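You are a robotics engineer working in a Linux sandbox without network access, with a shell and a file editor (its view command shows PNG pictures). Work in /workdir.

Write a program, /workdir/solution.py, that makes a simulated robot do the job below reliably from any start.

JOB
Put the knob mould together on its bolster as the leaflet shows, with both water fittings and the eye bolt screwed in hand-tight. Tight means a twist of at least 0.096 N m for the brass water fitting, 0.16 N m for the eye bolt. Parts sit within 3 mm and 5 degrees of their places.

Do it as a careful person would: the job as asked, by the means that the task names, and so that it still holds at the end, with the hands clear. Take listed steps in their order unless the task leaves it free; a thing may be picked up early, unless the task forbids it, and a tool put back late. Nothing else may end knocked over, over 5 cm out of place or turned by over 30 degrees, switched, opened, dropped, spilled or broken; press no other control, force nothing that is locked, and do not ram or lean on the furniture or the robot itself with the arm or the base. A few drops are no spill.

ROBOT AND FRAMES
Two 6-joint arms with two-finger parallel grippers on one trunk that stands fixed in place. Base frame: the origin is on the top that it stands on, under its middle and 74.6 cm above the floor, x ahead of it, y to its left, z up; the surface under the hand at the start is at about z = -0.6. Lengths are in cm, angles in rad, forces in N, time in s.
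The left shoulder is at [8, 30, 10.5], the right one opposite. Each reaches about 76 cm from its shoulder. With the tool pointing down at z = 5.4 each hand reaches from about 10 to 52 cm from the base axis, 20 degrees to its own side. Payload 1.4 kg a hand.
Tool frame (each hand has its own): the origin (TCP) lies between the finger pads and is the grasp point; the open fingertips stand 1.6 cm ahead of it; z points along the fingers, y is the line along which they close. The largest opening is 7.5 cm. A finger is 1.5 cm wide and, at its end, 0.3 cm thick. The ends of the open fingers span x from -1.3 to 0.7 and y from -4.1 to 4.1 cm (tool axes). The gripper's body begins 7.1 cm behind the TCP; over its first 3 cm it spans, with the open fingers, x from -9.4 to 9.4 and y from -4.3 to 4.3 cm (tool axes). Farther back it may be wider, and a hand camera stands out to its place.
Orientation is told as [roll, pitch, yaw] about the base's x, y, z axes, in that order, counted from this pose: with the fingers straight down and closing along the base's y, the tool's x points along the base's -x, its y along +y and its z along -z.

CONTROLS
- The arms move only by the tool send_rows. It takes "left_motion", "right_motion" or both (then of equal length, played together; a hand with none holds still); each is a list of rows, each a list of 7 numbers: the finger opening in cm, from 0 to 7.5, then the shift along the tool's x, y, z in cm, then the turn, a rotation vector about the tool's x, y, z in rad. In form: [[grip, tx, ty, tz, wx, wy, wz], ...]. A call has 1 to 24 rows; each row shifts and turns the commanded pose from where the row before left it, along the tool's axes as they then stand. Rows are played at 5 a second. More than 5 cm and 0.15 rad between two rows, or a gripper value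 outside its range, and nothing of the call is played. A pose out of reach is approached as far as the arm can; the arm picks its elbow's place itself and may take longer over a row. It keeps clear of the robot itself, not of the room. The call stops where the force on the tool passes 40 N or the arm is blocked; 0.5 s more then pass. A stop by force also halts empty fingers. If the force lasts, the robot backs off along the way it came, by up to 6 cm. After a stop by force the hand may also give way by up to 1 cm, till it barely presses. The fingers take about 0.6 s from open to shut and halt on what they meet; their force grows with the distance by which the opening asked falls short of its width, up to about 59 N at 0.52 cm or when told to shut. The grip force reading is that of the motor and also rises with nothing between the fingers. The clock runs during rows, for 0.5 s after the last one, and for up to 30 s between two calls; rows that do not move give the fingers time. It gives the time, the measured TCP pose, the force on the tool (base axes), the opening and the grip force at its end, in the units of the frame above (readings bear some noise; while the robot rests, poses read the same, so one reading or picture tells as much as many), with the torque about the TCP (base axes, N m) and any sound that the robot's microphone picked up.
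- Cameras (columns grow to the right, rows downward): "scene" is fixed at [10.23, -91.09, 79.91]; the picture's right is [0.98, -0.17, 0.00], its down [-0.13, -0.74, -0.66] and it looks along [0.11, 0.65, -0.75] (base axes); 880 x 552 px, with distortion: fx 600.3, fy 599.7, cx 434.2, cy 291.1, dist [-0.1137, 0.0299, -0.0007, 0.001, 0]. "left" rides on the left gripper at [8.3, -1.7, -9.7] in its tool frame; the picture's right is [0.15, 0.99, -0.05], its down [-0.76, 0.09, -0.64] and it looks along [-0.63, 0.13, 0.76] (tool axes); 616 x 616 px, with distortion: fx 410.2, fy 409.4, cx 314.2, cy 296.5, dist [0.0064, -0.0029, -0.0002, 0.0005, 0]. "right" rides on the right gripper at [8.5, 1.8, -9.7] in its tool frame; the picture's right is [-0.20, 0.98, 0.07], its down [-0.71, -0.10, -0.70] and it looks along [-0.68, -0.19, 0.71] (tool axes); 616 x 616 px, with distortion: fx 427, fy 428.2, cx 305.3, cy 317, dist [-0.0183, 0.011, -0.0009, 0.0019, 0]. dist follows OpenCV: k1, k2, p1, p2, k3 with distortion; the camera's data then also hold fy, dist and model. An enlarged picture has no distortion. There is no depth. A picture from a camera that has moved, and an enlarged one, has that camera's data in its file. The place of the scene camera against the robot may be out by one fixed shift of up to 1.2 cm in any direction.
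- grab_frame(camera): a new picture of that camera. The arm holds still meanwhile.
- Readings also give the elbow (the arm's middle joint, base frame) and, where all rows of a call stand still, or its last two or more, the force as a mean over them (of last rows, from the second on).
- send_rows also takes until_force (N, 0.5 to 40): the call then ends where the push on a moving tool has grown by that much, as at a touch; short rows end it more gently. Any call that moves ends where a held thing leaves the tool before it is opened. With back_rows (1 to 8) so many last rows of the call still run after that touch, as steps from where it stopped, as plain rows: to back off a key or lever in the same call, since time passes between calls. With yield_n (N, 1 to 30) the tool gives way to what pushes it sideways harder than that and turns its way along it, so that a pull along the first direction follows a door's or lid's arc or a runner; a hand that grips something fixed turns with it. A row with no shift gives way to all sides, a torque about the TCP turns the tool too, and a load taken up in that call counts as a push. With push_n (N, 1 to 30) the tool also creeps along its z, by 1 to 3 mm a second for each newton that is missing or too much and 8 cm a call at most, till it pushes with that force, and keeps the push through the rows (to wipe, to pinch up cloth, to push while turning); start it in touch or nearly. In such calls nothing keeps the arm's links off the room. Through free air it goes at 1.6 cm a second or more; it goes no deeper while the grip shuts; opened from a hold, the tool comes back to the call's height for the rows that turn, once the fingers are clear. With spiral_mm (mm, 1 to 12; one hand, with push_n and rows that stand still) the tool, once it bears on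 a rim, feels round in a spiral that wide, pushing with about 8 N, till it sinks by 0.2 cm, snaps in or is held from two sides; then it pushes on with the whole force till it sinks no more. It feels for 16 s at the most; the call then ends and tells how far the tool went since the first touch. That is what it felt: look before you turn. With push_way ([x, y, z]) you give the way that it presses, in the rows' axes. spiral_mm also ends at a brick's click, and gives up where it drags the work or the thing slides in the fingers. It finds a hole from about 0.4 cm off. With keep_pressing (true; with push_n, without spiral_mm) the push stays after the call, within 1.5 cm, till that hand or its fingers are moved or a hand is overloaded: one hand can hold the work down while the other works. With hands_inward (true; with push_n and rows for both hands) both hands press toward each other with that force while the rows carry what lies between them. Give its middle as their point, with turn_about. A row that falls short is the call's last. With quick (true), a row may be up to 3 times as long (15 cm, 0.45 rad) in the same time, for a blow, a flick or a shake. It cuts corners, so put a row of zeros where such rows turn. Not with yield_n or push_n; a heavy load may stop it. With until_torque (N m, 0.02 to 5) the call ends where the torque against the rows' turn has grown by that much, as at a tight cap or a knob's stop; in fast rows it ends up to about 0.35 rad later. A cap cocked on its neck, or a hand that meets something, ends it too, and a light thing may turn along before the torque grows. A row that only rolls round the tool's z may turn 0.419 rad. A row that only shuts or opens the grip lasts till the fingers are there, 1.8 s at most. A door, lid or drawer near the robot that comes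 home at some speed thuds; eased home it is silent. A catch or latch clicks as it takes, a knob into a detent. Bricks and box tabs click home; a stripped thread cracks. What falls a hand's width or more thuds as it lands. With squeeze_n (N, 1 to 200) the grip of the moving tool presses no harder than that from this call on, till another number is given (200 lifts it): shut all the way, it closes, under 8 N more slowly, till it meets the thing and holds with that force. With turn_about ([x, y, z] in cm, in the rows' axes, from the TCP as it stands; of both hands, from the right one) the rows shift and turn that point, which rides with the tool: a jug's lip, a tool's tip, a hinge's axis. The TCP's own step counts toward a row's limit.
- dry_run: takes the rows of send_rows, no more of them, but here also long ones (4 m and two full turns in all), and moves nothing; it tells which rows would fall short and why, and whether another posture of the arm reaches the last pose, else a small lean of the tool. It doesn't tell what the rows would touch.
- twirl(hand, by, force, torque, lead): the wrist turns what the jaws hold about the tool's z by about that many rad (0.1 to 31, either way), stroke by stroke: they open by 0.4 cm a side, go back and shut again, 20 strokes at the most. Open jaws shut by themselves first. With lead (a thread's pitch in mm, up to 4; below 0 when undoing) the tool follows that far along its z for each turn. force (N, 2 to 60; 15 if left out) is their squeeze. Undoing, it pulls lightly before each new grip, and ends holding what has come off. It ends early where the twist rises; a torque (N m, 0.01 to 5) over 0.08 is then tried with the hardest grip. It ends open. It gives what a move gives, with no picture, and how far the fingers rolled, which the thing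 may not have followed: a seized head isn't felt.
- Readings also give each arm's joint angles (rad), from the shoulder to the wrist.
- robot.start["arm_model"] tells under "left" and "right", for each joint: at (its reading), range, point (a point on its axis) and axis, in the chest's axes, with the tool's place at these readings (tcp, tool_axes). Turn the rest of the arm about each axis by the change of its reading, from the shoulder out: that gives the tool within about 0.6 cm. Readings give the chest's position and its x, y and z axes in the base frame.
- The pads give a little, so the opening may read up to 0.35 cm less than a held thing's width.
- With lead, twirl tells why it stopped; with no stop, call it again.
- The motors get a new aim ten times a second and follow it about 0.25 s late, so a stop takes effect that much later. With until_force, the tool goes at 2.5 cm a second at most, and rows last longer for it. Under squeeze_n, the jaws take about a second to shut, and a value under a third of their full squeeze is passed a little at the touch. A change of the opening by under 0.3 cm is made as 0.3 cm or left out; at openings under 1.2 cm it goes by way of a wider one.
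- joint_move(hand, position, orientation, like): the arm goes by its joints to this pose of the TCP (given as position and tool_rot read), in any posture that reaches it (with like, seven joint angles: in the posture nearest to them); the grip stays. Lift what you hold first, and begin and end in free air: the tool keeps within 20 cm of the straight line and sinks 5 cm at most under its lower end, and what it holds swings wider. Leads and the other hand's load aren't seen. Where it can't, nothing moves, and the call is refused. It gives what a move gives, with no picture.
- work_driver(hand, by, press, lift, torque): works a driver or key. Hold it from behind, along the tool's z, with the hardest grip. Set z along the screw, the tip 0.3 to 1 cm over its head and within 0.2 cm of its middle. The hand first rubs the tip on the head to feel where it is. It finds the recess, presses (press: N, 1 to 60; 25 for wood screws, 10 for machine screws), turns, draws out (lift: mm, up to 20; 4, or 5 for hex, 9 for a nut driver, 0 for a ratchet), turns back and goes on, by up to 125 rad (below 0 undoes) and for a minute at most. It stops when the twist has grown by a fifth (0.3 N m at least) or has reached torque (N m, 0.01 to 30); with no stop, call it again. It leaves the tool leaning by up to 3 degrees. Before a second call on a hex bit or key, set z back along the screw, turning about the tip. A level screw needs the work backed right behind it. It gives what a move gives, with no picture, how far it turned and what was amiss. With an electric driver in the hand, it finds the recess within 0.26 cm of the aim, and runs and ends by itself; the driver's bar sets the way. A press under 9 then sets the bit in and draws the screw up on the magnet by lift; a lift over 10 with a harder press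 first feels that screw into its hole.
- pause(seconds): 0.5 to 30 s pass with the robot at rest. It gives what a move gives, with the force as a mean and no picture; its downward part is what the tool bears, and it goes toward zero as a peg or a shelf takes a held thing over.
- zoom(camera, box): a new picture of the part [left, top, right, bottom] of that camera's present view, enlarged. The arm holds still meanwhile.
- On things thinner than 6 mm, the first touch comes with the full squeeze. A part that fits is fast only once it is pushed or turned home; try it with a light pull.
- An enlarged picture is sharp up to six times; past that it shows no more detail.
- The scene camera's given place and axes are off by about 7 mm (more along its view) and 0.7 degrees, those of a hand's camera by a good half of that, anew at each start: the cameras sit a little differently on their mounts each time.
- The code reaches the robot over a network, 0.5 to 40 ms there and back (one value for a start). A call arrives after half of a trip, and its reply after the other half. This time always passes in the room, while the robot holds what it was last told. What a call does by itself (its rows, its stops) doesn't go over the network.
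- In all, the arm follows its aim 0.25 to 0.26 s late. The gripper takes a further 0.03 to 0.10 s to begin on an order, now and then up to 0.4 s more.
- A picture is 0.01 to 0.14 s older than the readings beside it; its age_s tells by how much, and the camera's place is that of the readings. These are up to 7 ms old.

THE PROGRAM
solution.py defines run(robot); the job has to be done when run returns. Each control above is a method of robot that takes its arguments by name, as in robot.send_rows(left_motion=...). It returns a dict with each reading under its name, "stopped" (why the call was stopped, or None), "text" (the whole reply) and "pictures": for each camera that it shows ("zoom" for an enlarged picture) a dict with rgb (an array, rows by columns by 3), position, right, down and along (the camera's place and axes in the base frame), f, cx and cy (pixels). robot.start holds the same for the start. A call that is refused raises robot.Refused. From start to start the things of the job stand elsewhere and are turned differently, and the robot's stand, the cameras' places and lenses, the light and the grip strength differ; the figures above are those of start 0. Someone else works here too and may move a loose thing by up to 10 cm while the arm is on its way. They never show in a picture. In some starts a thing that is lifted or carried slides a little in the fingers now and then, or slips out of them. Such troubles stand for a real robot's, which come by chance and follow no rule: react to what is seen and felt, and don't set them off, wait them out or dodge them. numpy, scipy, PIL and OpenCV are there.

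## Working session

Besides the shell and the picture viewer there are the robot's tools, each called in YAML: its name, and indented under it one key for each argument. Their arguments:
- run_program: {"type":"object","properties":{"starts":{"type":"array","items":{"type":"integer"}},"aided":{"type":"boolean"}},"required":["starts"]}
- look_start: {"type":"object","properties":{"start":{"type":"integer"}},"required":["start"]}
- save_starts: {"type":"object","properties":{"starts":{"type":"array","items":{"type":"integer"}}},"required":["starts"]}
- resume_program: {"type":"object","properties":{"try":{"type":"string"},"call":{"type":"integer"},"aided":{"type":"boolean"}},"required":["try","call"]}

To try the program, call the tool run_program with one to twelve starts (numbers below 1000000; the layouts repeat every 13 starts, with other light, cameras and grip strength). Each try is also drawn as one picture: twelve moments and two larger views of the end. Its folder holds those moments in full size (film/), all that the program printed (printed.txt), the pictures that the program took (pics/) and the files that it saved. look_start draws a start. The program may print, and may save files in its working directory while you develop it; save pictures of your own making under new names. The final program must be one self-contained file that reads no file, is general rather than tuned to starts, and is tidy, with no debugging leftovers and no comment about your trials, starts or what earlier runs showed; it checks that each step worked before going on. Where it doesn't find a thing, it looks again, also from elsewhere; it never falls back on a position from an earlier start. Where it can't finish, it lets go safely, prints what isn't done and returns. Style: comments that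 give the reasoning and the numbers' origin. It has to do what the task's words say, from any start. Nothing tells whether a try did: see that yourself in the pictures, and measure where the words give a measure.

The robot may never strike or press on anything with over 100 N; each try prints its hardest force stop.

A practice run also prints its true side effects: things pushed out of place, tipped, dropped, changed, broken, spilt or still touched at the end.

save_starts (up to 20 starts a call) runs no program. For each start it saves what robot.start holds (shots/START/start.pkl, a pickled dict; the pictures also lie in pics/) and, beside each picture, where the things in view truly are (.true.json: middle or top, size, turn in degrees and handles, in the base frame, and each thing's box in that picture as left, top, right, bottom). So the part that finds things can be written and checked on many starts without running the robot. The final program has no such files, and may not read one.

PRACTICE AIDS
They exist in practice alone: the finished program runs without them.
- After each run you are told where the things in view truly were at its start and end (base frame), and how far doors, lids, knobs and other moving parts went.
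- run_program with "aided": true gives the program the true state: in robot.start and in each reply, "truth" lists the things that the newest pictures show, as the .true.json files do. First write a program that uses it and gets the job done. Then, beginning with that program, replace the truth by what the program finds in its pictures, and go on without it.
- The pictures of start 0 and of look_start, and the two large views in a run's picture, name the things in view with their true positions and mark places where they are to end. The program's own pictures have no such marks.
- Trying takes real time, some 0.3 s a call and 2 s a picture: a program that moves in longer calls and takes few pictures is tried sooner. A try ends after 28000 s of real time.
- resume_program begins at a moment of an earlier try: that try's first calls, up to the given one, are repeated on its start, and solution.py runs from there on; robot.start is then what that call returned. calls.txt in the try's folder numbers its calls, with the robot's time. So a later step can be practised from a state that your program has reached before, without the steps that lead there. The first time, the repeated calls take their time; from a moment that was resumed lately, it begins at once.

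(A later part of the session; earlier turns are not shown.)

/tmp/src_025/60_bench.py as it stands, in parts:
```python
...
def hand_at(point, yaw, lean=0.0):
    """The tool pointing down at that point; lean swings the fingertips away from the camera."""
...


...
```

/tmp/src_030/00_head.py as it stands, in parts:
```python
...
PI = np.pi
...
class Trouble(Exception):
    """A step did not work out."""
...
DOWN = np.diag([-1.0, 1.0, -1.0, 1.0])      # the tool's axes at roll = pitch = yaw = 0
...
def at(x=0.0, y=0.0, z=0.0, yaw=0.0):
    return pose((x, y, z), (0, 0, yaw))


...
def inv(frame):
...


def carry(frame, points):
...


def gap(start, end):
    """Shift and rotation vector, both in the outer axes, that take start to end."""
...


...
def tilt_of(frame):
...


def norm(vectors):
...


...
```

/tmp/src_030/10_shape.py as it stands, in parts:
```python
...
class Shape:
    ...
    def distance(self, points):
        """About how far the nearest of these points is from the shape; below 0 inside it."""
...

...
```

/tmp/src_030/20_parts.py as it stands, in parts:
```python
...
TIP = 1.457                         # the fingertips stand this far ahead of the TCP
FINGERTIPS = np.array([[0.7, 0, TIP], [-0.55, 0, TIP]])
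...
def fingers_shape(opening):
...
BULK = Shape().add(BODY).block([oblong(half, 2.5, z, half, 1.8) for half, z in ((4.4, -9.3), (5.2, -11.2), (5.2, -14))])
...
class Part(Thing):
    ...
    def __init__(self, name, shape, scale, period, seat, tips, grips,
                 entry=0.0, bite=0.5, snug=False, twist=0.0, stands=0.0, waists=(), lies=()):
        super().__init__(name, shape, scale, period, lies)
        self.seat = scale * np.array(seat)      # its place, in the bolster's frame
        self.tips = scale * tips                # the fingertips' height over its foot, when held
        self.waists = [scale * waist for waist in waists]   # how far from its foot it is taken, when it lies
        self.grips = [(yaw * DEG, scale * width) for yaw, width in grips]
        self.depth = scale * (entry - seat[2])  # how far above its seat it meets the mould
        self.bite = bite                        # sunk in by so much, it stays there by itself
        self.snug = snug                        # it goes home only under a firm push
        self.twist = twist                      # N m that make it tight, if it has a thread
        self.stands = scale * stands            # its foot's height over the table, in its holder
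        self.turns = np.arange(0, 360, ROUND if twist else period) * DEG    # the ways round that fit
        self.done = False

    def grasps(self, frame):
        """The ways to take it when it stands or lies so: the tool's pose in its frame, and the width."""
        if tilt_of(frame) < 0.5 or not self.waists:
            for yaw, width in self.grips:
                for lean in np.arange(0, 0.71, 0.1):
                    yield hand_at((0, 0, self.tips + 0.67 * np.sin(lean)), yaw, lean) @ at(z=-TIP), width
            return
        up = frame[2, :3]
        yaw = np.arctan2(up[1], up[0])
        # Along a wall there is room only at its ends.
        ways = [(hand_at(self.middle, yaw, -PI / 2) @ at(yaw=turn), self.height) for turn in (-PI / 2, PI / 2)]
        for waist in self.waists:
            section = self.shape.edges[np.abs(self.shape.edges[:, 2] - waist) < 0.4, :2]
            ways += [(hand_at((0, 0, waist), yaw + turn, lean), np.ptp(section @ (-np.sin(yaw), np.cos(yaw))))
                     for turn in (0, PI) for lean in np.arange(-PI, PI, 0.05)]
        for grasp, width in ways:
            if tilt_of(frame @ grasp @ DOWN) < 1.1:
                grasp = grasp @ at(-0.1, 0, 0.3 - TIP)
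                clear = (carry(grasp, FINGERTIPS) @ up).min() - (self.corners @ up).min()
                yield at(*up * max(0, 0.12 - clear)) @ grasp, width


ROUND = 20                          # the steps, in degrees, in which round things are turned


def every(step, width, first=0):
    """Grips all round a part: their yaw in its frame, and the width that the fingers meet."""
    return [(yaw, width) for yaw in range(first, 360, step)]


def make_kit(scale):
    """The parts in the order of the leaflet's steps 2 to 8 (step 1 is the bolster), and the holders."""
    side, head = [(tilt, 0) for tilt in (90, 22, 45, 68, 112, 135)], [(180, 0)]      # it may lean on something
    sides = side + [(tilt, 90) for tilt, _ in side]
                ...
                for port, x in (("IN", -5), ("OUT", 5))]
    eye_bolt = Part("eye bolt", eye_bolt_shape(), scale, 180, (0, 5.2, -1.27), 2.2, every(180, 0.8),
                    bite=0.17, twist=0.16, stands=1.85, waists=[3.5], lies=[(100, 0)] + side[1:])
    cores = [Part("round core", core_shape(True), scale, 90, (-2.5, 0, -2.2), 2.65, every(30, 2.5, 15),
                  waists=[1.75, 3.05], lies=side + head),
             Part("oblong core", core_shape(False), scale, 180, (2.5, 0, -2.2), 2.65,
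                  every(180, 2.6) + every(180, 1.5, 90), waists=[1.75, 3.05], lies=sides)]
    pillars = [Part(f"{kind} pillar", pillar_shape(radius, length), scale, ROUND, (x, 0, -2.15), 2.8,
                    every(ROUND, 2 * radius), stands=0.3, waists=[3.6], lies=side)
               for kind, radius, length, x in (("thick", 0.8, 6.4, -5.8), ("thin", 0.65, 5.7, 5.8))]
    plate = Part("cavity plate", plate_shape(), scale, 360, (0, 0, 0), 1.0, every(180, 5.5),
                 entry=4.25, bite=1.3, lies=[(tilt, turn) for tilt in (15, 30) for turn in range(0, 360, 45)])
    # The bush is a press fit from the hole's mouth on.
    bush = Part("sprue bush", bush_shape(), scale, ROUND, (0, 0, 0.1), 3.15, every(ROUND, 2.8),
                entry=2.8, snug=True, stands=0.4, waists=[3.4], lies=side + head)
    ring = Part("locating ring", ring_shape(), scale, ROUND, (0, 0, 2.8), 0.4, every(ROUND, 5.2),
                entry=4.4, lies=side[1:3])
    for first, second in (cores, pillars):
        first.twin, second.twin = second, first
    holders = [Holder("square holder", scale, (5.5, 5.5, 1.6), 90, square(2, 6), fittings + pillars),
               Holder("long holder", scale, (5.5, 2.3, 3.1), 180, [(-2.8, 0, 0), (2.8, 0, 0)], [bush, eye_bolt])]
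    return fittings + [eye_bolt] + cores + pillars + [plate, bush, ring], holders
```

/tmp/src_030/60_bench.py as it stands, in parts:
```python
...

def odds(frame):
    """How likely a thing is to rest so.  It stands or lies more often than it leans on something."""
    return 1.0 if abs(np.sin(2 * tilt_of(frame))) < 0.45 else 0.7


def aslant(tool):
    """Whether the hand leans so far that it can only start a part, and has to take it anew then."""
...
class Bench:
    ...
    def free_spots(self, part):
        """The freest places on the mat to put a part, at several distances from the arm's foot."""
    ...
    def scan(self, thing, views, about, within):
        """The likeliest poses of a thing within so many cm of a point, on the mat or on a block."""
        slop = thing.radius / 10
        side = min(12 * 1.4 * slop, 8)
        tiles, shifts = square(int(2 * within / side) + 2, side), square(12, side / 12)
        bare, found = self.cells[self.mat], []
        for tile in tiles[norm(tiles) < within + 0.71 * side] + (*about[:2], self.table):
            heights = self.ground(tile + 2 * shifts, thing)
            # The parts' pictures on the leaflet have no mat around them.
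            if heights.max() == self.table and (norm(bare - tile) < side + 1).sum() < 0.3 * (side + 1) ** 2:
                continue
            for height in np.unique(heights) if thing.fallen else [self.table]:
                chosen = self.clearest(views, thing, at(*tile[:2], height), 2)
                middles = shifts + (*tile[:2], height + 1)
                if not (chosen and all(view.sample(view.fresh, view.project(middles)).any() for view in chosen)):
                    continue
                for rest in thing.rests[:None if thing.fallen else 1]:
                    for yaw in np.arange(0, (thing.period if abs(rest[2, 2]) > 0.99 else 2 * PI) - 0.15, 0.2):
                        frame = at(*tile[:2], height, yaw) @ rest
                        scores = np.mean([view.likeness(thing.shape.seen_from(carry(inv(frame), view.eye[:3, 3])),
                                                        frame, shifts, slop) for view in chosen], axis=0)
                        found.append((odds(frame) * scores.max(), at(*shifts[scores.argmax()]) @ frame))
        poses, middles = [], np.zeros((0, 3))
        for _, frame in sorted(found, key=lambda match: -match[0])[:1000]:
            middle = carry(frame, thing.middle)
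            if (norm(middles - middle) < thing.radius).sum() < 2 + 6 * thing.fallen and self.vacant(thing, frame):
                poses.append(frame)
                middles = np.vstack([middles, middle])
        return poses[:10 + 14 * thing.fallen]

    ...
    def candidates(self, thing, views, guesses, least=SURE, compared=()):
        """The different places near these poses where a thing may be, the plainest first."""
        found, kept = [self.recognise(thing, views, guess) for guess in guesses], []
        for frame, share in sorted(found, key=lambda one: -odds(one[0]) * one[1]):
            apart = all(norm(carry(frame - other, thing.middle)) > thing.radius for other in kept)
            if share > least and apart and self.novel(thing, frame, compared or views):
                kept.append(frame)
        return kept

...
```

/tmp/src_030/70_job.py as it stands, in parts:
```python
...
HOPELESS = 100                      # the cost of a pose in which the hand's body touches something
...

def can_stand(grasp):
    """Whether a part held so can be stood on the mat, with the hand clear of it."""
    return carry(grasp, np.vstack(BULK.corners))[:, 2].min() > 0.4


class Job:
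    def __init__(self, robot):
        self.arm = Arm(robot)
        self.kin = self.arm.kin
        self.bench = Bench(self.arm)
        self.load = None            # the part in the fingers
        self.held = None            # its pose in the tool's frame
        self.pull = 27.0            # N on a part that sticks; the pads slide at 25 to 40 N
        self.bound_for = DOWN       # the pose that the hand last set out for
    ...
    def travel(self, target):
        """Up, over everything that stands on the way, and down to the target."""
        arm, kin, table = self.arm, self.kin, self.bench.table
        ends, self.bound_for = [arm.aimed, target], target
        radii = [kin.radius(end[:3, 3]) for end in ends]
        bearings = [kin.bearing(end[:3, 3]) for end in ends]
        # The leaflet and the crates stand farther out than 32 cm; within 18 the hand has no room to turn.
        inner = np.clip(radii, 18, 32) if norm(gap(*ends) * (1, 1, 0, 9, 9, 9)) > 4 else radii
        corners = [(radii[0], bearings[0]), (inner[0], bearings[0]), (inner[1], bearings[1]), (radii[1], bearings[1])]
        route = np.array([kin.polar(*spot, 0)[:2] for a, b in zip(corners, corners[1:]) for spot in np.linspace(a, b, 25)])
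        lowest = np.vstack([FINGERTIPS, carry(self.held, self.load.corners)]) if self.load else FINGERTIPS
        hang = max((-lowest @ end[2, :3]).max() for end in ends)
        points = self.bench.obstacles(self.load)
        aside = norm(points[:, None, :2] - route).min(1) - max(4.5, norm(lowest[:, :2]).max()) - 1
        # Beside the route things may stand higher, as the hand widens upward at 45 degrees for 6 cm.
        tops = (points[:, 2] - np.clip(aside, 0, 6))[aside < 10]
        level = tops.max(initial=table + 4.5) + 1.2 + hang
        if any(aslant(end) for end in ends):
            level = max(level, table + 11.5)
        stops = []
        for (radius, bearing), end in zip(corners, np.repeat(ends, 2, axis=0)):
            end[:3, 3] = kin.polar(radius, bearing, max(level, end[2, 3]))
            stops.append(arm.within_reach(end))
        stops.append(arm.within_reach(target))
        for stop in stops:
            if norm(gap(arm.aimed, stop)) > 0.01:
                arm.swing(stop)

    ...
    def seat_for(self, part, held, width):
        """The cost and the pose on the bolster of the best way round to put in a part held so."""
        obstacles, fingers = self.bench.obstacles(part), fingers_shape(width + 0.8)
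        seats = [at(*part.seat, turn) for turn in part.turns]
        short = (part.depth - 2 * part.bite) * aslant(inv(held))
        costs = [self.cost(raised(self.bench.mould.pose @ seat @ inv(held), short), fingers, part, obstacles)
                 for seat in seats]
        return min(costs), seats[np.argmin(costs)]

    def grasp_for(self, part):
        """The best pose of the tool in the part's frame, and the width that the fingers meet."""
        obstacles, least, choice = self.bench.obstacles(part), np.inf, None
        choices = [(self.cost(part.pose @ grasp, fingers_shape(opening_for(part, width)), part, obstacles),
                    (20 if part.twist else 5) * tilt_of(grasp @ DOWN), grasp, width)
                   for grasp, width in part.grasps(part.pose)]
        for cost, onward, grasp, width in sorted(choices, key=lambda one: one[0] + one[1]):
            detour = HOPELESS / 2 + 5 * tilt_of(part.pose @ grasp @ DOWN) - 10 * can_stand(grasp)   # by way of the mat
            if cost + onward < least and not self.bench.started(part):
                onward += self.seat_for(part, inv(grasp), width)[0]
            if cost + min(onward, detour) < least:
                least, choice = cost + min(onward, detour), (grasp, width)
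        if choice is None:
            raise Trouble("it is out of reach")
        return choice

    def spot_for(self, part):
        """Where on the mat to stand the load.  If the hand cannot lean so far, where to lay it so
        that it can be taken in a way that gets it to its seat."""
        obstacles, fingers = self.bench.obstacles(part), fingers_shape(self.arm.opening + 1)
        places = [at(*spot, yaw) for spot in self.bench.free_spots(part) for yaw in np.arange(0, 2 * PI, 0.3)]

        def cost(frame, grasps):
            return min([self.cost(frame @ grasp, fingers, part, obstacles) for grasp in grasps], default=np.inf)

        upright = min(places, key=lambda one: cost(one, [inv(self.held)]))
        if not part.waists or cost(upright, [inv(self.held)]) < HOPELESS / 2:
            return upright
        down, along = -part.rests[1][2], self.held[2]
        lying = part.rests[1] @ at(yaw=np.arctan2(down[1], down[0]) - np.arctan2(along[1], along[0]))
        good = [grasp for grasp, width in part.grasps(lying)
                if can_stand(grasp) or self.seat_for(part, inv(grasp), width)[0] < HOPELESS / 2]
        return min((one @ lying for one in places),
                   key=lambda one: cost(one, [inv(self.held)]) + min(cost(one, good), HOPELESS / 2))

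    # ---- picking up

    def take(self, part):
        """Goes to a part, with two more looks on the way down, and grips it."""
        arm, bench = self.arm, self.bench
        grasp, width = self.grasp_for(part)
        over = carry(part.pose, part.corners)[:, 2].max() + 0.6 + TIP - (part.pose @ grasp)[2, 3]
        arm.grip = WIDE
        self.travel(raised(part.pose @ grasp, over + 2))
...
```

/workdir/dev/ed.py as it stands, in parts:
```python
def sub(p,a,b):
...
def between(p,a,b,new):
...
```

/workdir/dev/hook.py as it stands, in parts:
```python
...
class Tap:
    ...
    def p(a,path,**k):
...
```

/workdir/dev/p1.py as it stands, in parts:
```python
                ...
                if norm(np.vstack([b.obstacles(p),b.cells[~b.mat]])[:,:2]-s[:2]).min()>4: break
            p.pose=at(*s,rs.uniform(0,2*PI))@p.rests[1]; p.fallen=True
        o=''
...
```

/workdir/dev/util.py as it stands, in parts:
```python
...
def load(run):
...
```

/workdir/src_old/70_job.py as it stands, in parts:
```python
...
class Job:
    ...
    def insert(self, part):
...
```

```bash
cd /workdir && cat > /tmp/e.py <<'EOF'
import sys; sys.path.insert(0,'dev')
from ed import *
J='70_job.py'; P='20_parts.py'; B='60_bench.py'; K='40_kin.py'; A='50_arm.py'
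between(P,"        up = frame[2, :3]","ROUND = 20",'''        up = frame[2, :3]
        side = np.arctan2(up[1], up[0])
        # Along a wall there is room only at its ends.
        ways = [([hand_at(self.middle, side, -PI / 2) @ at(yaw=turn) for turn in (-PI / 2, PI / 2)], self.height)]
        for waist in self.waists:
            section = self.shape.edges[np.abs(self.shape.edges[:, 2] - waist) < 0.4, :2]
            for yaw in (side, side + PI) if up[2] > -0.95 else np.arange(4) * PI / 2:
                ways.append(([hand_at((0, 0, waist), yaw, lean) for lean in np.arange(-PI, PI, 0.05)],
                             np.ptp(section @ (-np.sin(yaw), np.cos(yaw)))))
        for tips, width in ways:
            fingers = fingers_shape(width + 0.3)
            for grasp in (one @ at(-0.1, 0, 0.3 - TIP) for one in tips if tilt_of(frame @ one @ DOWN) < 1.1):
                clear = (carry(grasp, FINGERTIPS) @ up).min() - (self.corners @ up).min()
                if fingers.distance(carry(inv(grasp), self.shape.edges[:, :3])) > 0:    # they meet nothing wider first
                    yield at(*up * max(0, 0.12 - clear)) @ grasp, width

    def ways_down(self, held):
        """How it can be stood and laid on the mat when it is held so, with the hand clear of the mat."""
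        rests = [np.eye(4)]
        if self.waists:
            down, along = -self.rests[1][2], held[2]
            rests.append(self.rests[1] @ at(yaw=np.arctan2(down[1], down[0]) - np.arctan2(along[1], along[0])))
        return [rest for rest in rests if carry(rest @ inv(held), np.vstack(BULK.corners))[:, 2].min() > 0.4]


''')
sub(P,"waists=[3.4],","waists=[3.4, 1.0],")
sub(P,'''        self.done = False

''','''        self.top_heavy = bool(twist or snug)    # these have a head on a thin shank
        self.done = False

''')
between(J,"def can_stand(grasp):","class Job:","")
sub(J,'''        obstacles, fingers = self.bench.obstacles(part), fingers_shape(width + 0.8)
''','''        if tilt_of(held @ DOWN) > 1.25 or (aslant(held) and not part.top_heavy):     # better stood on the mat first
            return np.inf, None
        obstacles, fingers = self.bench.obstacles(part), fingers_shape(width + 0.8)
''')
sub(J,"aslant(inv(held))","aslant(held)")
sub(J,"            detour = HOPELESS / 2 + 5 * tilt_of(part.pose @ grasp @ DOWN) - 10 * can_stand(grasp)   # by way of the mat\n",
'''            tilt = min(map(tilt_of, part.ways_down(inv(grasp))), default=PI)
            detour = 0.4 * HOPELESS + 5 * tilt_of(part.pose @ grasp @ DOWN) + 10 * tilt     # by way of the mat
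''')
between(J,"    def spot_for(self","    # ---- picking up",'''    def spot_for(self, part):
        """Where on the mat to stand the load.  If the hand cannot lean so far, where to lay it so
        that it can be taken in a better way; failing that too, where to leave it as it is."""
        bench, hand = self.bench, inv(self.held)
        obstacles, fingers = bench.obstacles(part), fingers_shape(self.arm.opening + 1)
        places = [at(*spot, yaw) for spot in bench.free_spots(part) for yaw in np.arange(0, 2 * PI, 0.3)]
        as_it_is = at(*-carry(part.pose, part.middle)[:2], -carry(part.pose, part.corners)[:, 2].min()) @ part.pose
        for rest in part.ways_down(self.held) + [as_it_is]:
            better = [grasp for grasp, width in part.grasps(rest) if tilt_of(rest) > 0.5 and self.gets_on(part, inv(grasp), width)]
            choices = []
            for frame in (place @ rest for place in places):
                cost = self.cost(frame @ hand, fingers, part, obstacles)
                if cost < HOPELESS / 2 and part.shape.distance(carry(inv(frame), obstacles)) > 0.5:
                    later = min([self.cost(frame @ grasp, fingers, part, obstacles) for grasp in better] + [HOPELESS])
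                    choices.append((cost + later, frame))
            if choices:
                return min(choices, key=lambda one: one[0])[1]
        raise Trouble("there is no room to put it down")

    def gets_on(self, part, held, width):
        """Whether a part held so can be stood up, on the mat or in its seat."""
        return any(tilt_of(rest) == 0 for rest in part.ways_down(held)) or self.seat_for(part, held, width)[0] < HOPELESS / 2

''')
sub(J,'''        if any(aslant(end) for end in ends):
            level = max(level, table + 11.5)
''','''        for end in filter(aslant, ends):        # a leaning hand sweeps wide, so all of it goes above the crates
            level = max(level, table + 11.5, table + 9 - (np.vstack(BULK.corners) @ end[2, :3]).min())
''')
sub(B,'''def odds(frame):
    """How likely a thing is to rest so.  It stands or lies more often than it leans on something."""
    return 1.0 if abs(np.sin(2 * tilt_of(frame))) < 0.45 else 0.7
''','''def odds(thing, frame):
    """How likely a thing is to rest so.  It seldom leans on something, and seldom rolls far."""
    rolled = 0 if thing.pose is None or not thing.fallen else norm(gap(thing.pose, frame)[:2])
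    return (1.0 if abs(np.sin(2 * tilt_of(frame))) < 0.45 else 0.7) / (1 + (rolled / 45) ** 2)
''')
sub(B,"odds(frame) * scores","odds(thing, frame) * scores")
sub(B,"-odds(one[0])","-odds(thing, one[0])")
sub(B,"if share > least and apart","if share * np.sqrt(odds(thing, frame)) > least and apart")
sub('/workdir/dev/p1.py',"@p.rests[1];","@p.rests[-1 if k==1 and 'sprue' in p.name or k==4 and 'round' in p.name else 1];")
EOF
python /tmp/e.py; cd dev && (python p1.py 026_start18 5 0 3 4 6 8 & python p1.py 029_start30 5 2 3 5 8; wait)
```

```text
eye bolt 26s g0.00 c0 | g1.94 LAY39 g0.89 c4 | g1.74 LAY39 g0.89 c4 | g2.36 LAY33 g1.76 LAY41 g0.89 c4 | g2.31 LAY29 g1.57 LAY42 g0.89 c4
IN water 34s g0.00 c0 | g1.39 LAY38 g0.89 c2 | g1.56 LAY35 g1.11 c1 | g0.79 c2 | g1.56 LAY35 g1.11 c1
round co 15s g0.00 c0 | g1.59 LAY38 g0.84 UP36 g0.00 c0 | g0.84 UP36 g0.00 c0 | g0.84 UP36 g0.00 c0 | g2.24 LAY36 g1.57 LAY38 g0.84 UP36 g0.00 c0
round co 15s g0.20 c0 | g0.64 UP36 g0.00 c0 | g1.57 LAY34 g0.79 UP36 g0.00 c0 | g0.79 UP36 g0.00 c0 | g2.24 LAY36 g1.57 LAY34 g0.79 UP36 g0.00 c0
thick pi 23s g0.00 c0 | g1.57 LAY39 g1.57 LAY39 g1.57 LAY39 g1.57 LAY39  | g1.59 LAY43 g1.59 LAY43 g1.59 LAY43 g1.59 LAY43  | g1.56 LAY42 g0.89 LAY42 g0.89 LAY42 g0.89 LAY42  | g1.59 LAY43 g1.59 LAY43 g1.59 LAY43 g1.59 LAY43 
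oblong c 17s g0.10 c0 | g1.59 LAY33 g0.79 UP36 g0.00 c0 | g0.79 UP36 g0.00 c0 | g2.16 LAY36 g1.01 UP32 g0.10 c0 | g1.57 LAY38 g0.79 UP36 g0.00 c0
sprue bu 12s g0.00 c0 | g2.24 LAY24 g0.96 c0 | g1.96 LAY22 g1.21 c0 | g0.79 c0 | g0.69 c0
thin pil 16s g0.00 c1 | g1.19 LAY39 g0.84 UP36 g0.00 c1 | g0.84 UP36 g0.00 c1 | g1.57 LAY35 g0.84 UP36 g0.00 c1 | g1.56 LAY35 g1.06 UP32 g0.00 c1
sprue bu 12s g0.00 c0 | g2.24 LAY22 g0.69 c0 | g1.59 LAY38 g0.69 c0 | g1.21 c0 | g0.79 c0
```

```bash
cd /workdir && python - <<'EOF'
import sys; sys.path.insert(0,'dev')
from ed import *
sub('20_parts.py',"waists=[3.6],","waists=[3.0, length - 1.2],")
EOF
cd dev && (for r in 029_start30 030_start33 030_start37; do python p1.py $r 4 5 6; done & for r in 030_start29 030_start31 030_start35; do python p1.py $r 4 4 5 8; done; wait)
```

```text
oblong c 10s g0.00 c0 | g1.57 LAY34 g0.84 UP32 g0.00 c0 | g1.59 LAY34 g0.84 UP32 g0.00 c0 | g0.84! UP32 g0.00 c0
thick pi 23s g0.00 c0 | g1.56 LAY40 g1.16 UP40 g0.00 c0 | g0.84 LAY42 g1.04 LAY43 g1.04 LAY43 g1.04 LAY43  | g2.06 LAY37 g1.56 LAY40 g1.16 UP40 g0.00 c0
thick pi 27s g0.00 c0 | g2.06 LAY30 g1.16 UP36 g0.00 c0 | g1.56 LAY30 g1.16 UP36 g0.00 c0 | g1.91 LAY30 g1.16 UP36 g0.00 c0
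sprue bu 18s g0.00 c0 | g2.51 LAY22 g1.16 c0 | g0.84 c0 | g1.61 LAY22 g1.16 c0
thin pil 46s g0.00 c0 | g2.06 LAY33 g0.84 LAY43 g0.99 LAY35 g0.99 LAY35  | g1.59 LAY34 g0.99 LAY35 g0.99 LAY35 g0.99 LAY35  | g0.99 LAY35 g0.99 LAY35 g0.99 LAY35 g0.99 LAY35 
oblong c 15s g0.10 c0 | g1.57 LAY33 g0.79 UP32 g0.00 c0 | g1.56 LAY32 g1.01 UP36 g0.00 c0 | g1.56 LAY32 g1.01 UP36 g0.00 c0
thick pi 19s g0.00 c0 | g1.61 LAY30 g1.16 UP36 g0.00 c0 | g1.16 UP36 g0.00 c0 | g1.56 LAY30 g1.16 UP36 g0.00 c0
sprue bu 10s g0.00 c0 | g2.24 LAY25 g0.84 c0 | g0.96 c0 | g0.69 c0
oblong c 11s g0.00 c1 | g1.57 LAY42 g0.84 UP32 g0.00 c1 | g0.84 UP32 g0.00 c1 | g1.01 UP40 g0.20 c0
thick pi 57s g0.00 c0 | g1.57 LAY43 g1.04 LAY39 g1.04 LAY39 g1.04 LAY39  | g1.57 LAY43 g1.04 LAY39 g1.04 LAY39 g1.04 LAY39  | g1.57 LAY43 g1.04 LAY39 g1.04 LAY39 g1.04 LAY39 
thick pi 38s g0.00 c0 | g1.57 LAY43 g1.04 LAY43 g1.04 LAY43 g1.04 LAY43  | g1.56 LAY35 g1.16 UP40 g0.00 c0 | g1.96! LAY37 g1.56 LAY35 g1.16 UP40 g0.00 c0
sprue bu 21s g0.00 c0 | g2.24 LAY40 g2.24 LAY40 g2.24 LAY40 g2.24 LAY40  | g0.94 c0 | g2.16 LAY35 g1.21 c0
thin pil 64s g0.00 c0 | g0.99 LAY43 g0.99 LAY43 g0.99 LAY43 g0.99 LAY43  | g1.57 LAY43 g0.99 LAY43 g0.99 LAY43 g0.99 LAY43  | g0.99 LAY43 g0.99 LAY43 g0.99 LAY43 g0.99 LAY43 
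thick pi 21s g0.00 c3 | g1.39 LAY42 g0.99 LAY43 g0.99 LAY43 g0.99 LAY43  | g1.16 LAY39 g1.16 LAY39 g1.16 LAY39 g1.16 LAY39  | g2.01 LAY38 g2.01 LAY38 g2.01 LAY38 g2.01 LAY38 
thin pil 16s g0.00 c1 | g1.57 LAY43 g0.94 LAY43 g0.94 LAY43 g0.94 LAY43  | g1.61 LAY40 g0.94 LAY43 g0.94 LAY43 g0.94 LAY43  | g1.56 LAY40 g0.94 LAY43 g0.94 LAY43 g0.94 LAY43 
```

```bash
cd /workdir; wc -l src/*.py; cat src/70_job.py
```

```text
  113 src/00_head.py
  122 src/10_shape.py
  231 src/20_parts.py
  223 src/30_view.py
   81 src/40_kin.py
  158 src/50_arm.py
  408 src/60_bench.py
  390 src/70_job.py
 1726 total
# --------------------------------------------------------------------------------------- job
# The arm is a spring: upright, it presses with 6 to 9 N for each cm by which the command leads
# the tool.  Sideways it is six times softer, so the chamfers guide a part the last millimetre.

# Where to try a hole next, from where the camera sees it.  The chamfers catch 0.17 cm or more.
PECKS = [(0, 0), (0, 0), (0, 0.15), (0, -0.15), (0.15, 0), (-0.15, 0)]

PITCH = 0.1                         # of the threads
FULL = 200                          # a squeeze_n that leaves the gripper its whole force
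TOUCH = 15                          # N; the joints' friction alone changes the reading by less
HOPELESS = 100                      # the cost of a pose in which the hand's body touches something


def opening_for(part, width):
    """How far to open the fingers round a part.  A fallen one may lie close to something."""
    return min(width + (0.9 if part.fallen else 1.6), WIDE)


class Job:
    def __init__(self, robot):
        self.arm = Arm(robot)
        self.kin = self.arm.kin
        self.bench = Bench(self.arm)
        self.load = None            # the part in the fingers
        self.held = None            # its pose in the tool's frame
        self.pull = 27.0            # N on a part that sticks; the pads slide at 25 to 40 N
        self.bound_for = DOWN       # the pose that the hand last set out for
        self.shunned = []           # those at which something then went wrong

    # ---- getting about

    def travel(self, target):
        """Up, over everything that stands on the way, and down to the target."""
        arm, kin, table = self.arm, self.kin, self.bench.table
        ends, self.bound_for = [arm.aimed, target], target
        radii = [kin.radius(end[:3, 3]) for end in ends]
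        bearings = [kin.bearing(end[:3, 3]) for end in ends]
        # The leaflet and the crates stand farther out than 32 cm; within 18 the hand has no room to turn.
        inner = np.clip(radii, 18, 32) if norm(gap(*ends) * (1, 1, 0, 9, 9, 9)) > 4 else radii
        corners = [(radii[0], bearings[0]), (inner[0], bearings[0]), (inner[1], bearings[1]), (radii[1], bearings[1])]
        route = np.array([kin.polar(*spot, 0)[:2] for a, b in zip(corners, corners[1:]) for spot in np.linspace(a, b, 25)])
        lowest = np.vstack([FINGERTIPS, carry(self.held, self.load.corners)]) if self.load else FINGERTIPS
        hang = max((-lowest @ end[2, :3]).max() for end in ends)
        points = self.bench.obstacles(self.load)
        aside = norm(points[:, None, :2] - route).min(1) - max(4.5, norm(lowest[:, :2]).max()) - 1
        # Beside the route things may stand higher, as the hand widens upward at 45 degrees for 6 cm.
        tops = (points[:, 2] - np.clip(aside, 0, 6))[aside < 10]
        level = tops.max(initial=table + 4.5) + 1.2 + hang
        for end in filter(aslant, ends):        # a leaning hand sweeps wide, so all of it goes above the crates
            level = max(level, table + 11.5, table + 9 - (np.vstack(BULK.corners) @ end[2, :3]).min())
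        stops = []
        for (radius, bearing), end in zip(corners, np.repeat(ends, 2, axis=0)):
            end[:3, 3] = kin.polar(radius, bearing, max(level, end[2, 3]))
            stops.append(arm.within_reach(end))
        stops.append(arm.within_reach(target))
        for stop in stops:
            if norm(gap(arm.aimed, stop)) > 0.01:
                arm.swing(stop)

    def cost(self, frame, fingers, part, obstacles):
        """How awkward it is to have the hand there: for the wrist's turn, for want of room, and for
        what has gone wrong there before."""
        joints = self.kin.inverse(frame)
        if self.kin.slack(joints) < 0.05 or not self.kin.reaches(raised(frame, 2.5)):
            return np.inf
        near, rooms = obstacles[norm(obstacles - frame[:3, 3]) < 20], []
        for shape, points in ((BULK, near), (fingers, near[near[:, 2] > carry(frame, FINGERTIPS)[:, 2].min()])):
            corners = carry(frame, np.vstack(shape.corners))
            rooms += [shape.distance(carry(inv(frame), points)), (corners[:, 2] - self.bench.ground(corners, part)).min()]
        body, beside, below = min(rooms[:2]), rooms[2], rooms[3]
        touching = HOPELESS * (body < 0.3) + 0.6 * HOPELESS * (beside < 0.2 or below < -0.2)
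        mishaps = sum(max(0, 1 - norm(gap(frame, other) * (0.1, 0.1, 0, 1, 1, 1))) for other in self.shunned)
        return 0.3 * joints[5] ** 2 + 3 * max(0, 1.5 - min(body, beside)) ** 2 + touching + 3 * mishaps ** 2

    def seat_for(self, part, held, width):
        """The cost and the pose on the bolster of the best way round to put in a part held so."""
        if tilt_of(held @ DOWN) > 1.25 or (aslant(held) and not part.top_heavy):     # better stood on the mat first
            return np.inf, None
        obstacles, fingers = self.bench.obstacles(part), fingers_shape(width + 0.8)
        seats = [at(*part.seat, turn) for turn in part.turns]
        short = (part.depth - 2 * part.bite) * aslant(held)
        costs = [self.cost(raised(self.bench.mould.pose @ seat @ inv(held), short), fingers, part, obstacles)
                 for seat in seats]
        return min(costs), seats[np.argmin(costs)]

    def grasp_for(self, part):
        """The best pose of the tool in the part's frame, and the width that the fingers meet."""
        obstacles, least, choice = self.bench.obstacles(part), np.inf, None
        choices = [(self.cost(part.pose @ grasp, fingers_shape(opening_for(part, width)), part, obstacles),
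                    (20 if part.twist else 5) * tilt_of(grasp @ DOWN), grasp, width)
                   for grasp, width in part.grasps(part.pose)]
        for cost, onward, grasp, width in sorted(choices, key=lambda one: one[0] + one[1]):
            tilt = min(map(tilt_of, part.ways_down(inv(grasp))), default=PI)
            detour = 0.4 * HOPELESS + 5 * tilt_of(part.pose @ grasp @ DOWN) + 10 * tilt     # by way of the mat
            if cost + onward < least and not self.bench.started(part):
                onward += self.seat_for(part, inv(grasp), width)[0]
            if cost + min(onward, detour) < least:
                least, choice = cost + min(onward, detour), (grasp, width)
        if choice is None:
            raise Trouble("it is out of reach")
        return choice

    def spot_for(self, part):
        """Where on the mat to stand the load.  If the hand cannot lean so far, where to lay it so
        that it can be taken in a better way; failing that too, where to leave it as it is."""
        bench, hand = self.bench, inv(self.held)
        obstacles, fingers = bench.obstacles(part), fingers_shape(self.arm.opening + 1)
        places = [at(*spot, yaw) for spot in bench.free_spots(part) for yaw in np.arange(0, 2 * PI, 0.3)]
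        as_it_is = at(*-carry(part.pose, part.middle)[:2], -carry(part.pose, part.corners)[:, 2].min()) @ part.pose
        for rest in part.ways_down(self.held) + [as_it_is]:
            better = [grasp for grasp, width in part.grasps(rest) if tilt_of(rest) > 0.5 and self.gets_on(part, inv(grasp), width)]
            choices = []
            for frame in (place @ rest for place in places):
                cost = self.cost(frame @ hand, fingers, part, obstacles)
                if cost < HOPELESS / 2 and part.shape.distance(carry(inv(frame), obstacles)) > 0.5:
                    later = min([self.cost(frame @ grasp, fingers, part, obstacles) for grasp in better] + [HOPELESS])
                    choices.append((cost + later, frame))
            if choices:
                return min(choices, key=lambda one: one[0])[1]
        raise Trouble("there is no room to put it down")

    def gets_on(self, part, held, width):
        """Whether a part held so can be stood up, on the mat or in its seat."""
        return any(tilt_of(rest) == 0 for rest in part.ways_down(held)) or self.seat_for(part, held, width)[0] < HOPELESS / 2

    # ---- picking up

    def take(self, part):
        """Goes to a part, with two more looks on the way down, and grips it."""
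        arm, bench = self.arm, self.bench
        grasp, width = self.grasp_for(part)
        over = carry(part.pose, part.corners)[:, 2].max() + 0.6 + TIP - (part.pose @ grasp)[2, 3]
        arm.grip = WIDE
        self.travel(raised(part.pose @ grasp, over + 2))
        bench.refind(part)
        arm.grip = opening_for(part, width)
        arm.slide(arm.within_reach(raised(part.pose @ grasp, over)), 0.7, until_force=TOUCH)
        arm.settle(arm.aimed, 0.25, 2)
        bench.refind(part)
        arm.slide(raised(part.pose @ grasp, 0.2), 0.6, until_force=TOUCH)
        if not (arm.settle(part.pose @ grasp, 0.07) and self.grip(part, width, FULL)):
            raise Trouble("the fingers did not get hold of it")

    def grip(self, part, width, squeeze):
        """Shuts the fingers.  Tells whether they met the width that they should."""
        arm = self.arm
        self.held = inv(arm.tool) @ part.pose
        self.held[1, 3] -= carry(self.held, part.middle)[1]     # shutting draws it to the middle
        arm.fingers(0, squeeze_n=squeeze)
        if abs(arm.opening + 0.08 - width) < 0.35:      # the pads give a little
            self.load = part
        return self.load is part

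    def lift(self):
        """Lifts the load clear of its holder.  A pillar may sit very tight there, and then gives
        way only to a steady pull, by about 2 mm a minute."""
        arm, slid = self.arm, 0.0
        clear = arm.tool[2, 3] + 2.8
        for _ in range(300):
            before = arm.tool[2, 3]
            left, spare = clear + slid - before, self.pull + arm.force[2]
            if left < 0:
                return
            if spare > 3 and gap(arm.tool, arm.aimed)[2] < 5.5:
                arm.rise(min(spare / 10, max(left + 0.6, 1)), 0.5)
            else:
                arm.wait(10)
            rose = arm.tool[2, 3] - before
            if rose > 0.15 and arm.force[2] < -15 and spare < 12:       # too fast for the pillar: the pads slid
                self.held, slid, self.pull = at(z=rose) @ self.held, slid + rose, max(self.pull - 1.5, 18)
            if slid > 1.5:
                break
        self.let_go()
        raise Trouble("it has not come free yet")

    def regard(self):
        """Measures how the load sits in the fingers, in which it may have slid."""
        arm, part = self.arm, self.load
        self.follow()
        view = arm.look(carry(arm.tool @ self.held, part.middle), part.radius + 1.2)
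        shifts = square(17, 0.14)[:, [0, 2, 1]] @ arm.tool[:3, :3].T
        for most in (0, 0.3, 1.5):
            turned = [pose((0, 0, 1), (0, turn, 0)) @ at(z=-1) @ self.held for turn in np.arange(-most, most + 0.01, 0.15)]
            frame, share, _ = best(track(view, part.shape, arm.tool @ held, shifts, [0.2, 0.2, 0.2, 0.04, 0.04, 0.05])
                                   for held in turned + guesses_near(part, self.held)[1:] * (most > 0))
            if share > (SURE if most else 1.5 * SURE):
                break
        if share < 0.7 * SURE:      # the opening tells that something is there
            raise Trouble("it is not seen in the fingers")
        self.held = inv(arm.tool) @ frame
        self.follow()

    def follow(self):
        if self.arm.opening < 0.3:
            raise Trouble("it slipped out of the fingers")
        self.load.pose = self.arm.tool @ self.held

    # ---- putting in

    def lower(self, target, most):
        """Lowers the load upright towards that pose, till the command leads it by most() cm."""
        arm = self.arm
        slack = gap(arm.aimed, arm.tool)[2]         # what its weight and the friction take
        for _ in range(50):
            self.follow()
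            level = raised(target, self.load.pose[2, 3] - target[2, 3]) @ inv(self.held)
            lead = gap(level, arm.aimed)
            push = -lead[2] - min(slack, 0.2)
            if push > most() or arm.force[2] > 29:
                return
            step = 0.2 if most() < 1 else 0.4
            lead = np.clip(lead + 0.5 * gap(arm.tool, level), -MOST_LEAD, MOST_LEAD)
            lead[2] = gap(level, arm.aimed)[2] - step
            arm.slide(nudged(level, lead), 0.2)

    def start(self, part, seat):
        """Brings the load over its seat and lowers it till it has gone in a little."""
        arm, bench = self.arm, self.bench

        def goal(height, x=0.0, y=0.0):
            return bench.mould.pose @ at(x, y, part.depth + height) @ seat @ inv(self.held)

        self.travel(goal(1.5))
        for number, aside in enumerate(PECKS):
            self.regard()
            bench.refind_mould()
            arm.slide(goal(0.7), 0.5)
            arm.settle(goal(0.5), 0.1)
            self.regard()
            bench.refind_mould()
            arm.settle(goal(0.2, *aside), 0.05)
            most = 0.6 if part.twist else min(0.6 * (number + 1) + 1.9 * part.snug, 4)
            self.lower(goal(0, *aside) @ self.held, lambda: most * (part.twist > 0 or not bench.started(part)))
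            if bench.started(part):
                return
            arm.slide(goal(0.9), 0.5)
        raise Trouble("it did not go in")

    def push_home(self, part):
        """Pushes with about 15 N at the bottom, and with 30 N where the fit holds it back.  Under
        such a push the hand gives by 2 mm and more, so its height does not tell that it is home."""
        bench = self.bench
        yaw = yaw_of(inv(bench.mould.pose) @ part.pose)
        yaw -= wrap(yaw, part.period) if part.period > 1 else 0
        self.lower(bench.mould.pose @ at(*part.seat, yaw), lambda: 6 if part.snug or bench.proud(part) > 0.1 else 2)

    def screw(self, part):
        """Runs a started thread down stroke by stroke, with a light grip and push."""
        arm, bench = self.arm, self.bench
        for _ in range(36):         # the threads take up to 5 turns, and a stroke makes 60 to 180 degrees
            if tilt_of(arm.tool @ DOWN) < 0.06:
                stroke = max(arm.roll_room(1) - 0.1, 0)
                if arm.roll(stroke, PITCH, until_torque=0.08, squeeze_n=15) and self.tighten(part):
                    return
            self.release(2 * part.girth + 1.2)
            arm.roll(-part.period * np.floor(arm.roll_room(-1) / part.period))
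            if not bench.gauge_in_seat(part):
                raise Trouble("it left its thread")
            back = wrap(yaw_of(part.pose) - yaw_of(arm.tool), part.period)
            back -= part.period * (back > arm.roll_room(-1))
            target = hand_at(carry(part.pose, (0, 0, part.tips + TIP)), yaw_of(arm.tool) + back)
            if abs(back) > 0.1:
                arm.roll(-back)
            if not (arm.settle(target, 0.1, 4) and self.grip(part, part.grips[0][1], 15)):
                raise Trouble("the fingers did not get hold of it again")
            arm.rise(-0.3)
        raise Trouble("it did not get tight")

    def tighten(self, part):
        """Turns on in small steps with the full grip.  Tells whether the thread got tight."""
        arm, readings = self.arm, [0.0]
        # The reading holds up to 0.1 N m of the wrist's own friction, hence the wide margin.
        enough = 1.7 * part.twist + 0.1
        arm.fingers(0, squeeze_n=FULL)
        room = arm.roll_room(1)
        while room > 0.02:
            step = 0.035 if max(readings) < 2 * part.twist else 0.015
            arm.roll(step)
            room -= step
            readings.append(arm.torque[2])
            if min(readings[-2:]) > enough or readings[-1] > enough + 0.08:     # beyond one reading's noise
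                return True
            if len(readings) > 4 and np.mean(readings[-3:]) < 0.07:
                break
        return False

    # ---- letting go

    def release(self, opening):
        """Takes the push off the load, which now stands by itself, and opens."""
        arm = self.arm
        self.follow()
        self.load = None
        arm.slide(arm.tool, 0.7)
        arm.fingers(opening)

    def let_go(self):
        arm, part = self.arm, self.load
        self.release(arm.opening + 0.9)
        arm.rise(carry(part.pose, part.corners)[:, 2].max() + 1 + TIP - arm.tool[2, 3])
        arm.fingers(WIDE)

    def set_down(self):
        part = self.load
        target = self.spot_for(part)
        self.travel(raised(target, 1.5) @ inv(self.held))
        self.lower(target, lambda: 0.7)
        part.fallen = True
        self.let_go()

    def back_off(self, part):
        """After trouble: keeps hold of a load that would fall, else gets the hand clear."""
        arm = self.arm
        if arm.cramped:             # all of the robot's body lies behind the hand
            arm.slide(at(1.0, 0, 0.3) @ arm.aimed)
        arm.wait(1)                 # fingers that have lost their load take so long to shut
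        if self.load and arm.opening > 0.3:
            self.follow()
            if self.bench.started(part):
                self.let_go()
            return
        if self.load:
            part.pose, self.load = arm.tool @ self.held, None
            part.lost = part.fallen = True
        if not arm.grip:
            arm.fingers(max(arm.opening + 0.9, 2 * part.girth + 1))
        arm.rise(max(0, self.bench.table + 11 - arm.aimed[2, 3]))
        arm.fingers(WIDE)

    # ---- one step of the leaflet

    def mount(self, part):
        """Goes on from wherever the part is, till the camera shows it seated."""
        bench, self.shunned = self.bench, []
        for _ in range(12):
            try:
                bench.find_lost(part)
                if not self.load:
                    self.take(part)
                if not bench.started(part):
                    self.lift()
                    self.regard()
                    cost, seat = self.seat_for(part, self.held, self.arm.opening)
                    if cost >= HOPELESS:
                        self.set_down()
                        continue
                    self.start(part, seat)
                home = not aslant(self.arm.tool)
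                if home and part.twist:
                    self.screw(part)
                elif home:
                    self.push_home(part)
                self.let_go()
                part.lost, part.fallen = not bench.gauge_in_seat(part), True
                if home and not part.lost:
                    if bench.proud(part) < 0.17:
                        bench.take_in(part)
                        return
                    part.snug = True
            except Lost:
                raise
            except Trouble as trouble:
                print(f"The {part.name}: {trouble}.")
                self.shunned.append(self.bound_for)
                with suppress(Trouble):
                    self.back_off(part)
        raise Trouble(f"the {part.name} could not be seated")

    def withdraw(self):
        arm = self.arm
        if self.load:
            self.set_down()
        bearing = self.kin.bearing(arm.tool[:3, 3])
        arm.rise(max(0, 13 - arm.aimed[2, 3]), 1.5)
        arm.swing(arm.within_reach(hand_at(self.kin.polar(20, bearing, 16), bearing)))


def run(robot):
    job = Job(robot)
    try:
        job.bench.survey()
        for part in job.bench.parts:
            job.mount(part)
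        print("The mould is put together.")
    except (Trouble, robot.Refused) as trouble:
        print(f"Stopped: {trouble}.  Not done:", ", ".join(part.name for part in job.bench.parts if not part.done))
    try:
        job.withdraw()
    except (Trouble, robot.Refused) as trouble:
        print(f"The hand could not be drawn back: {trouble}.")
```

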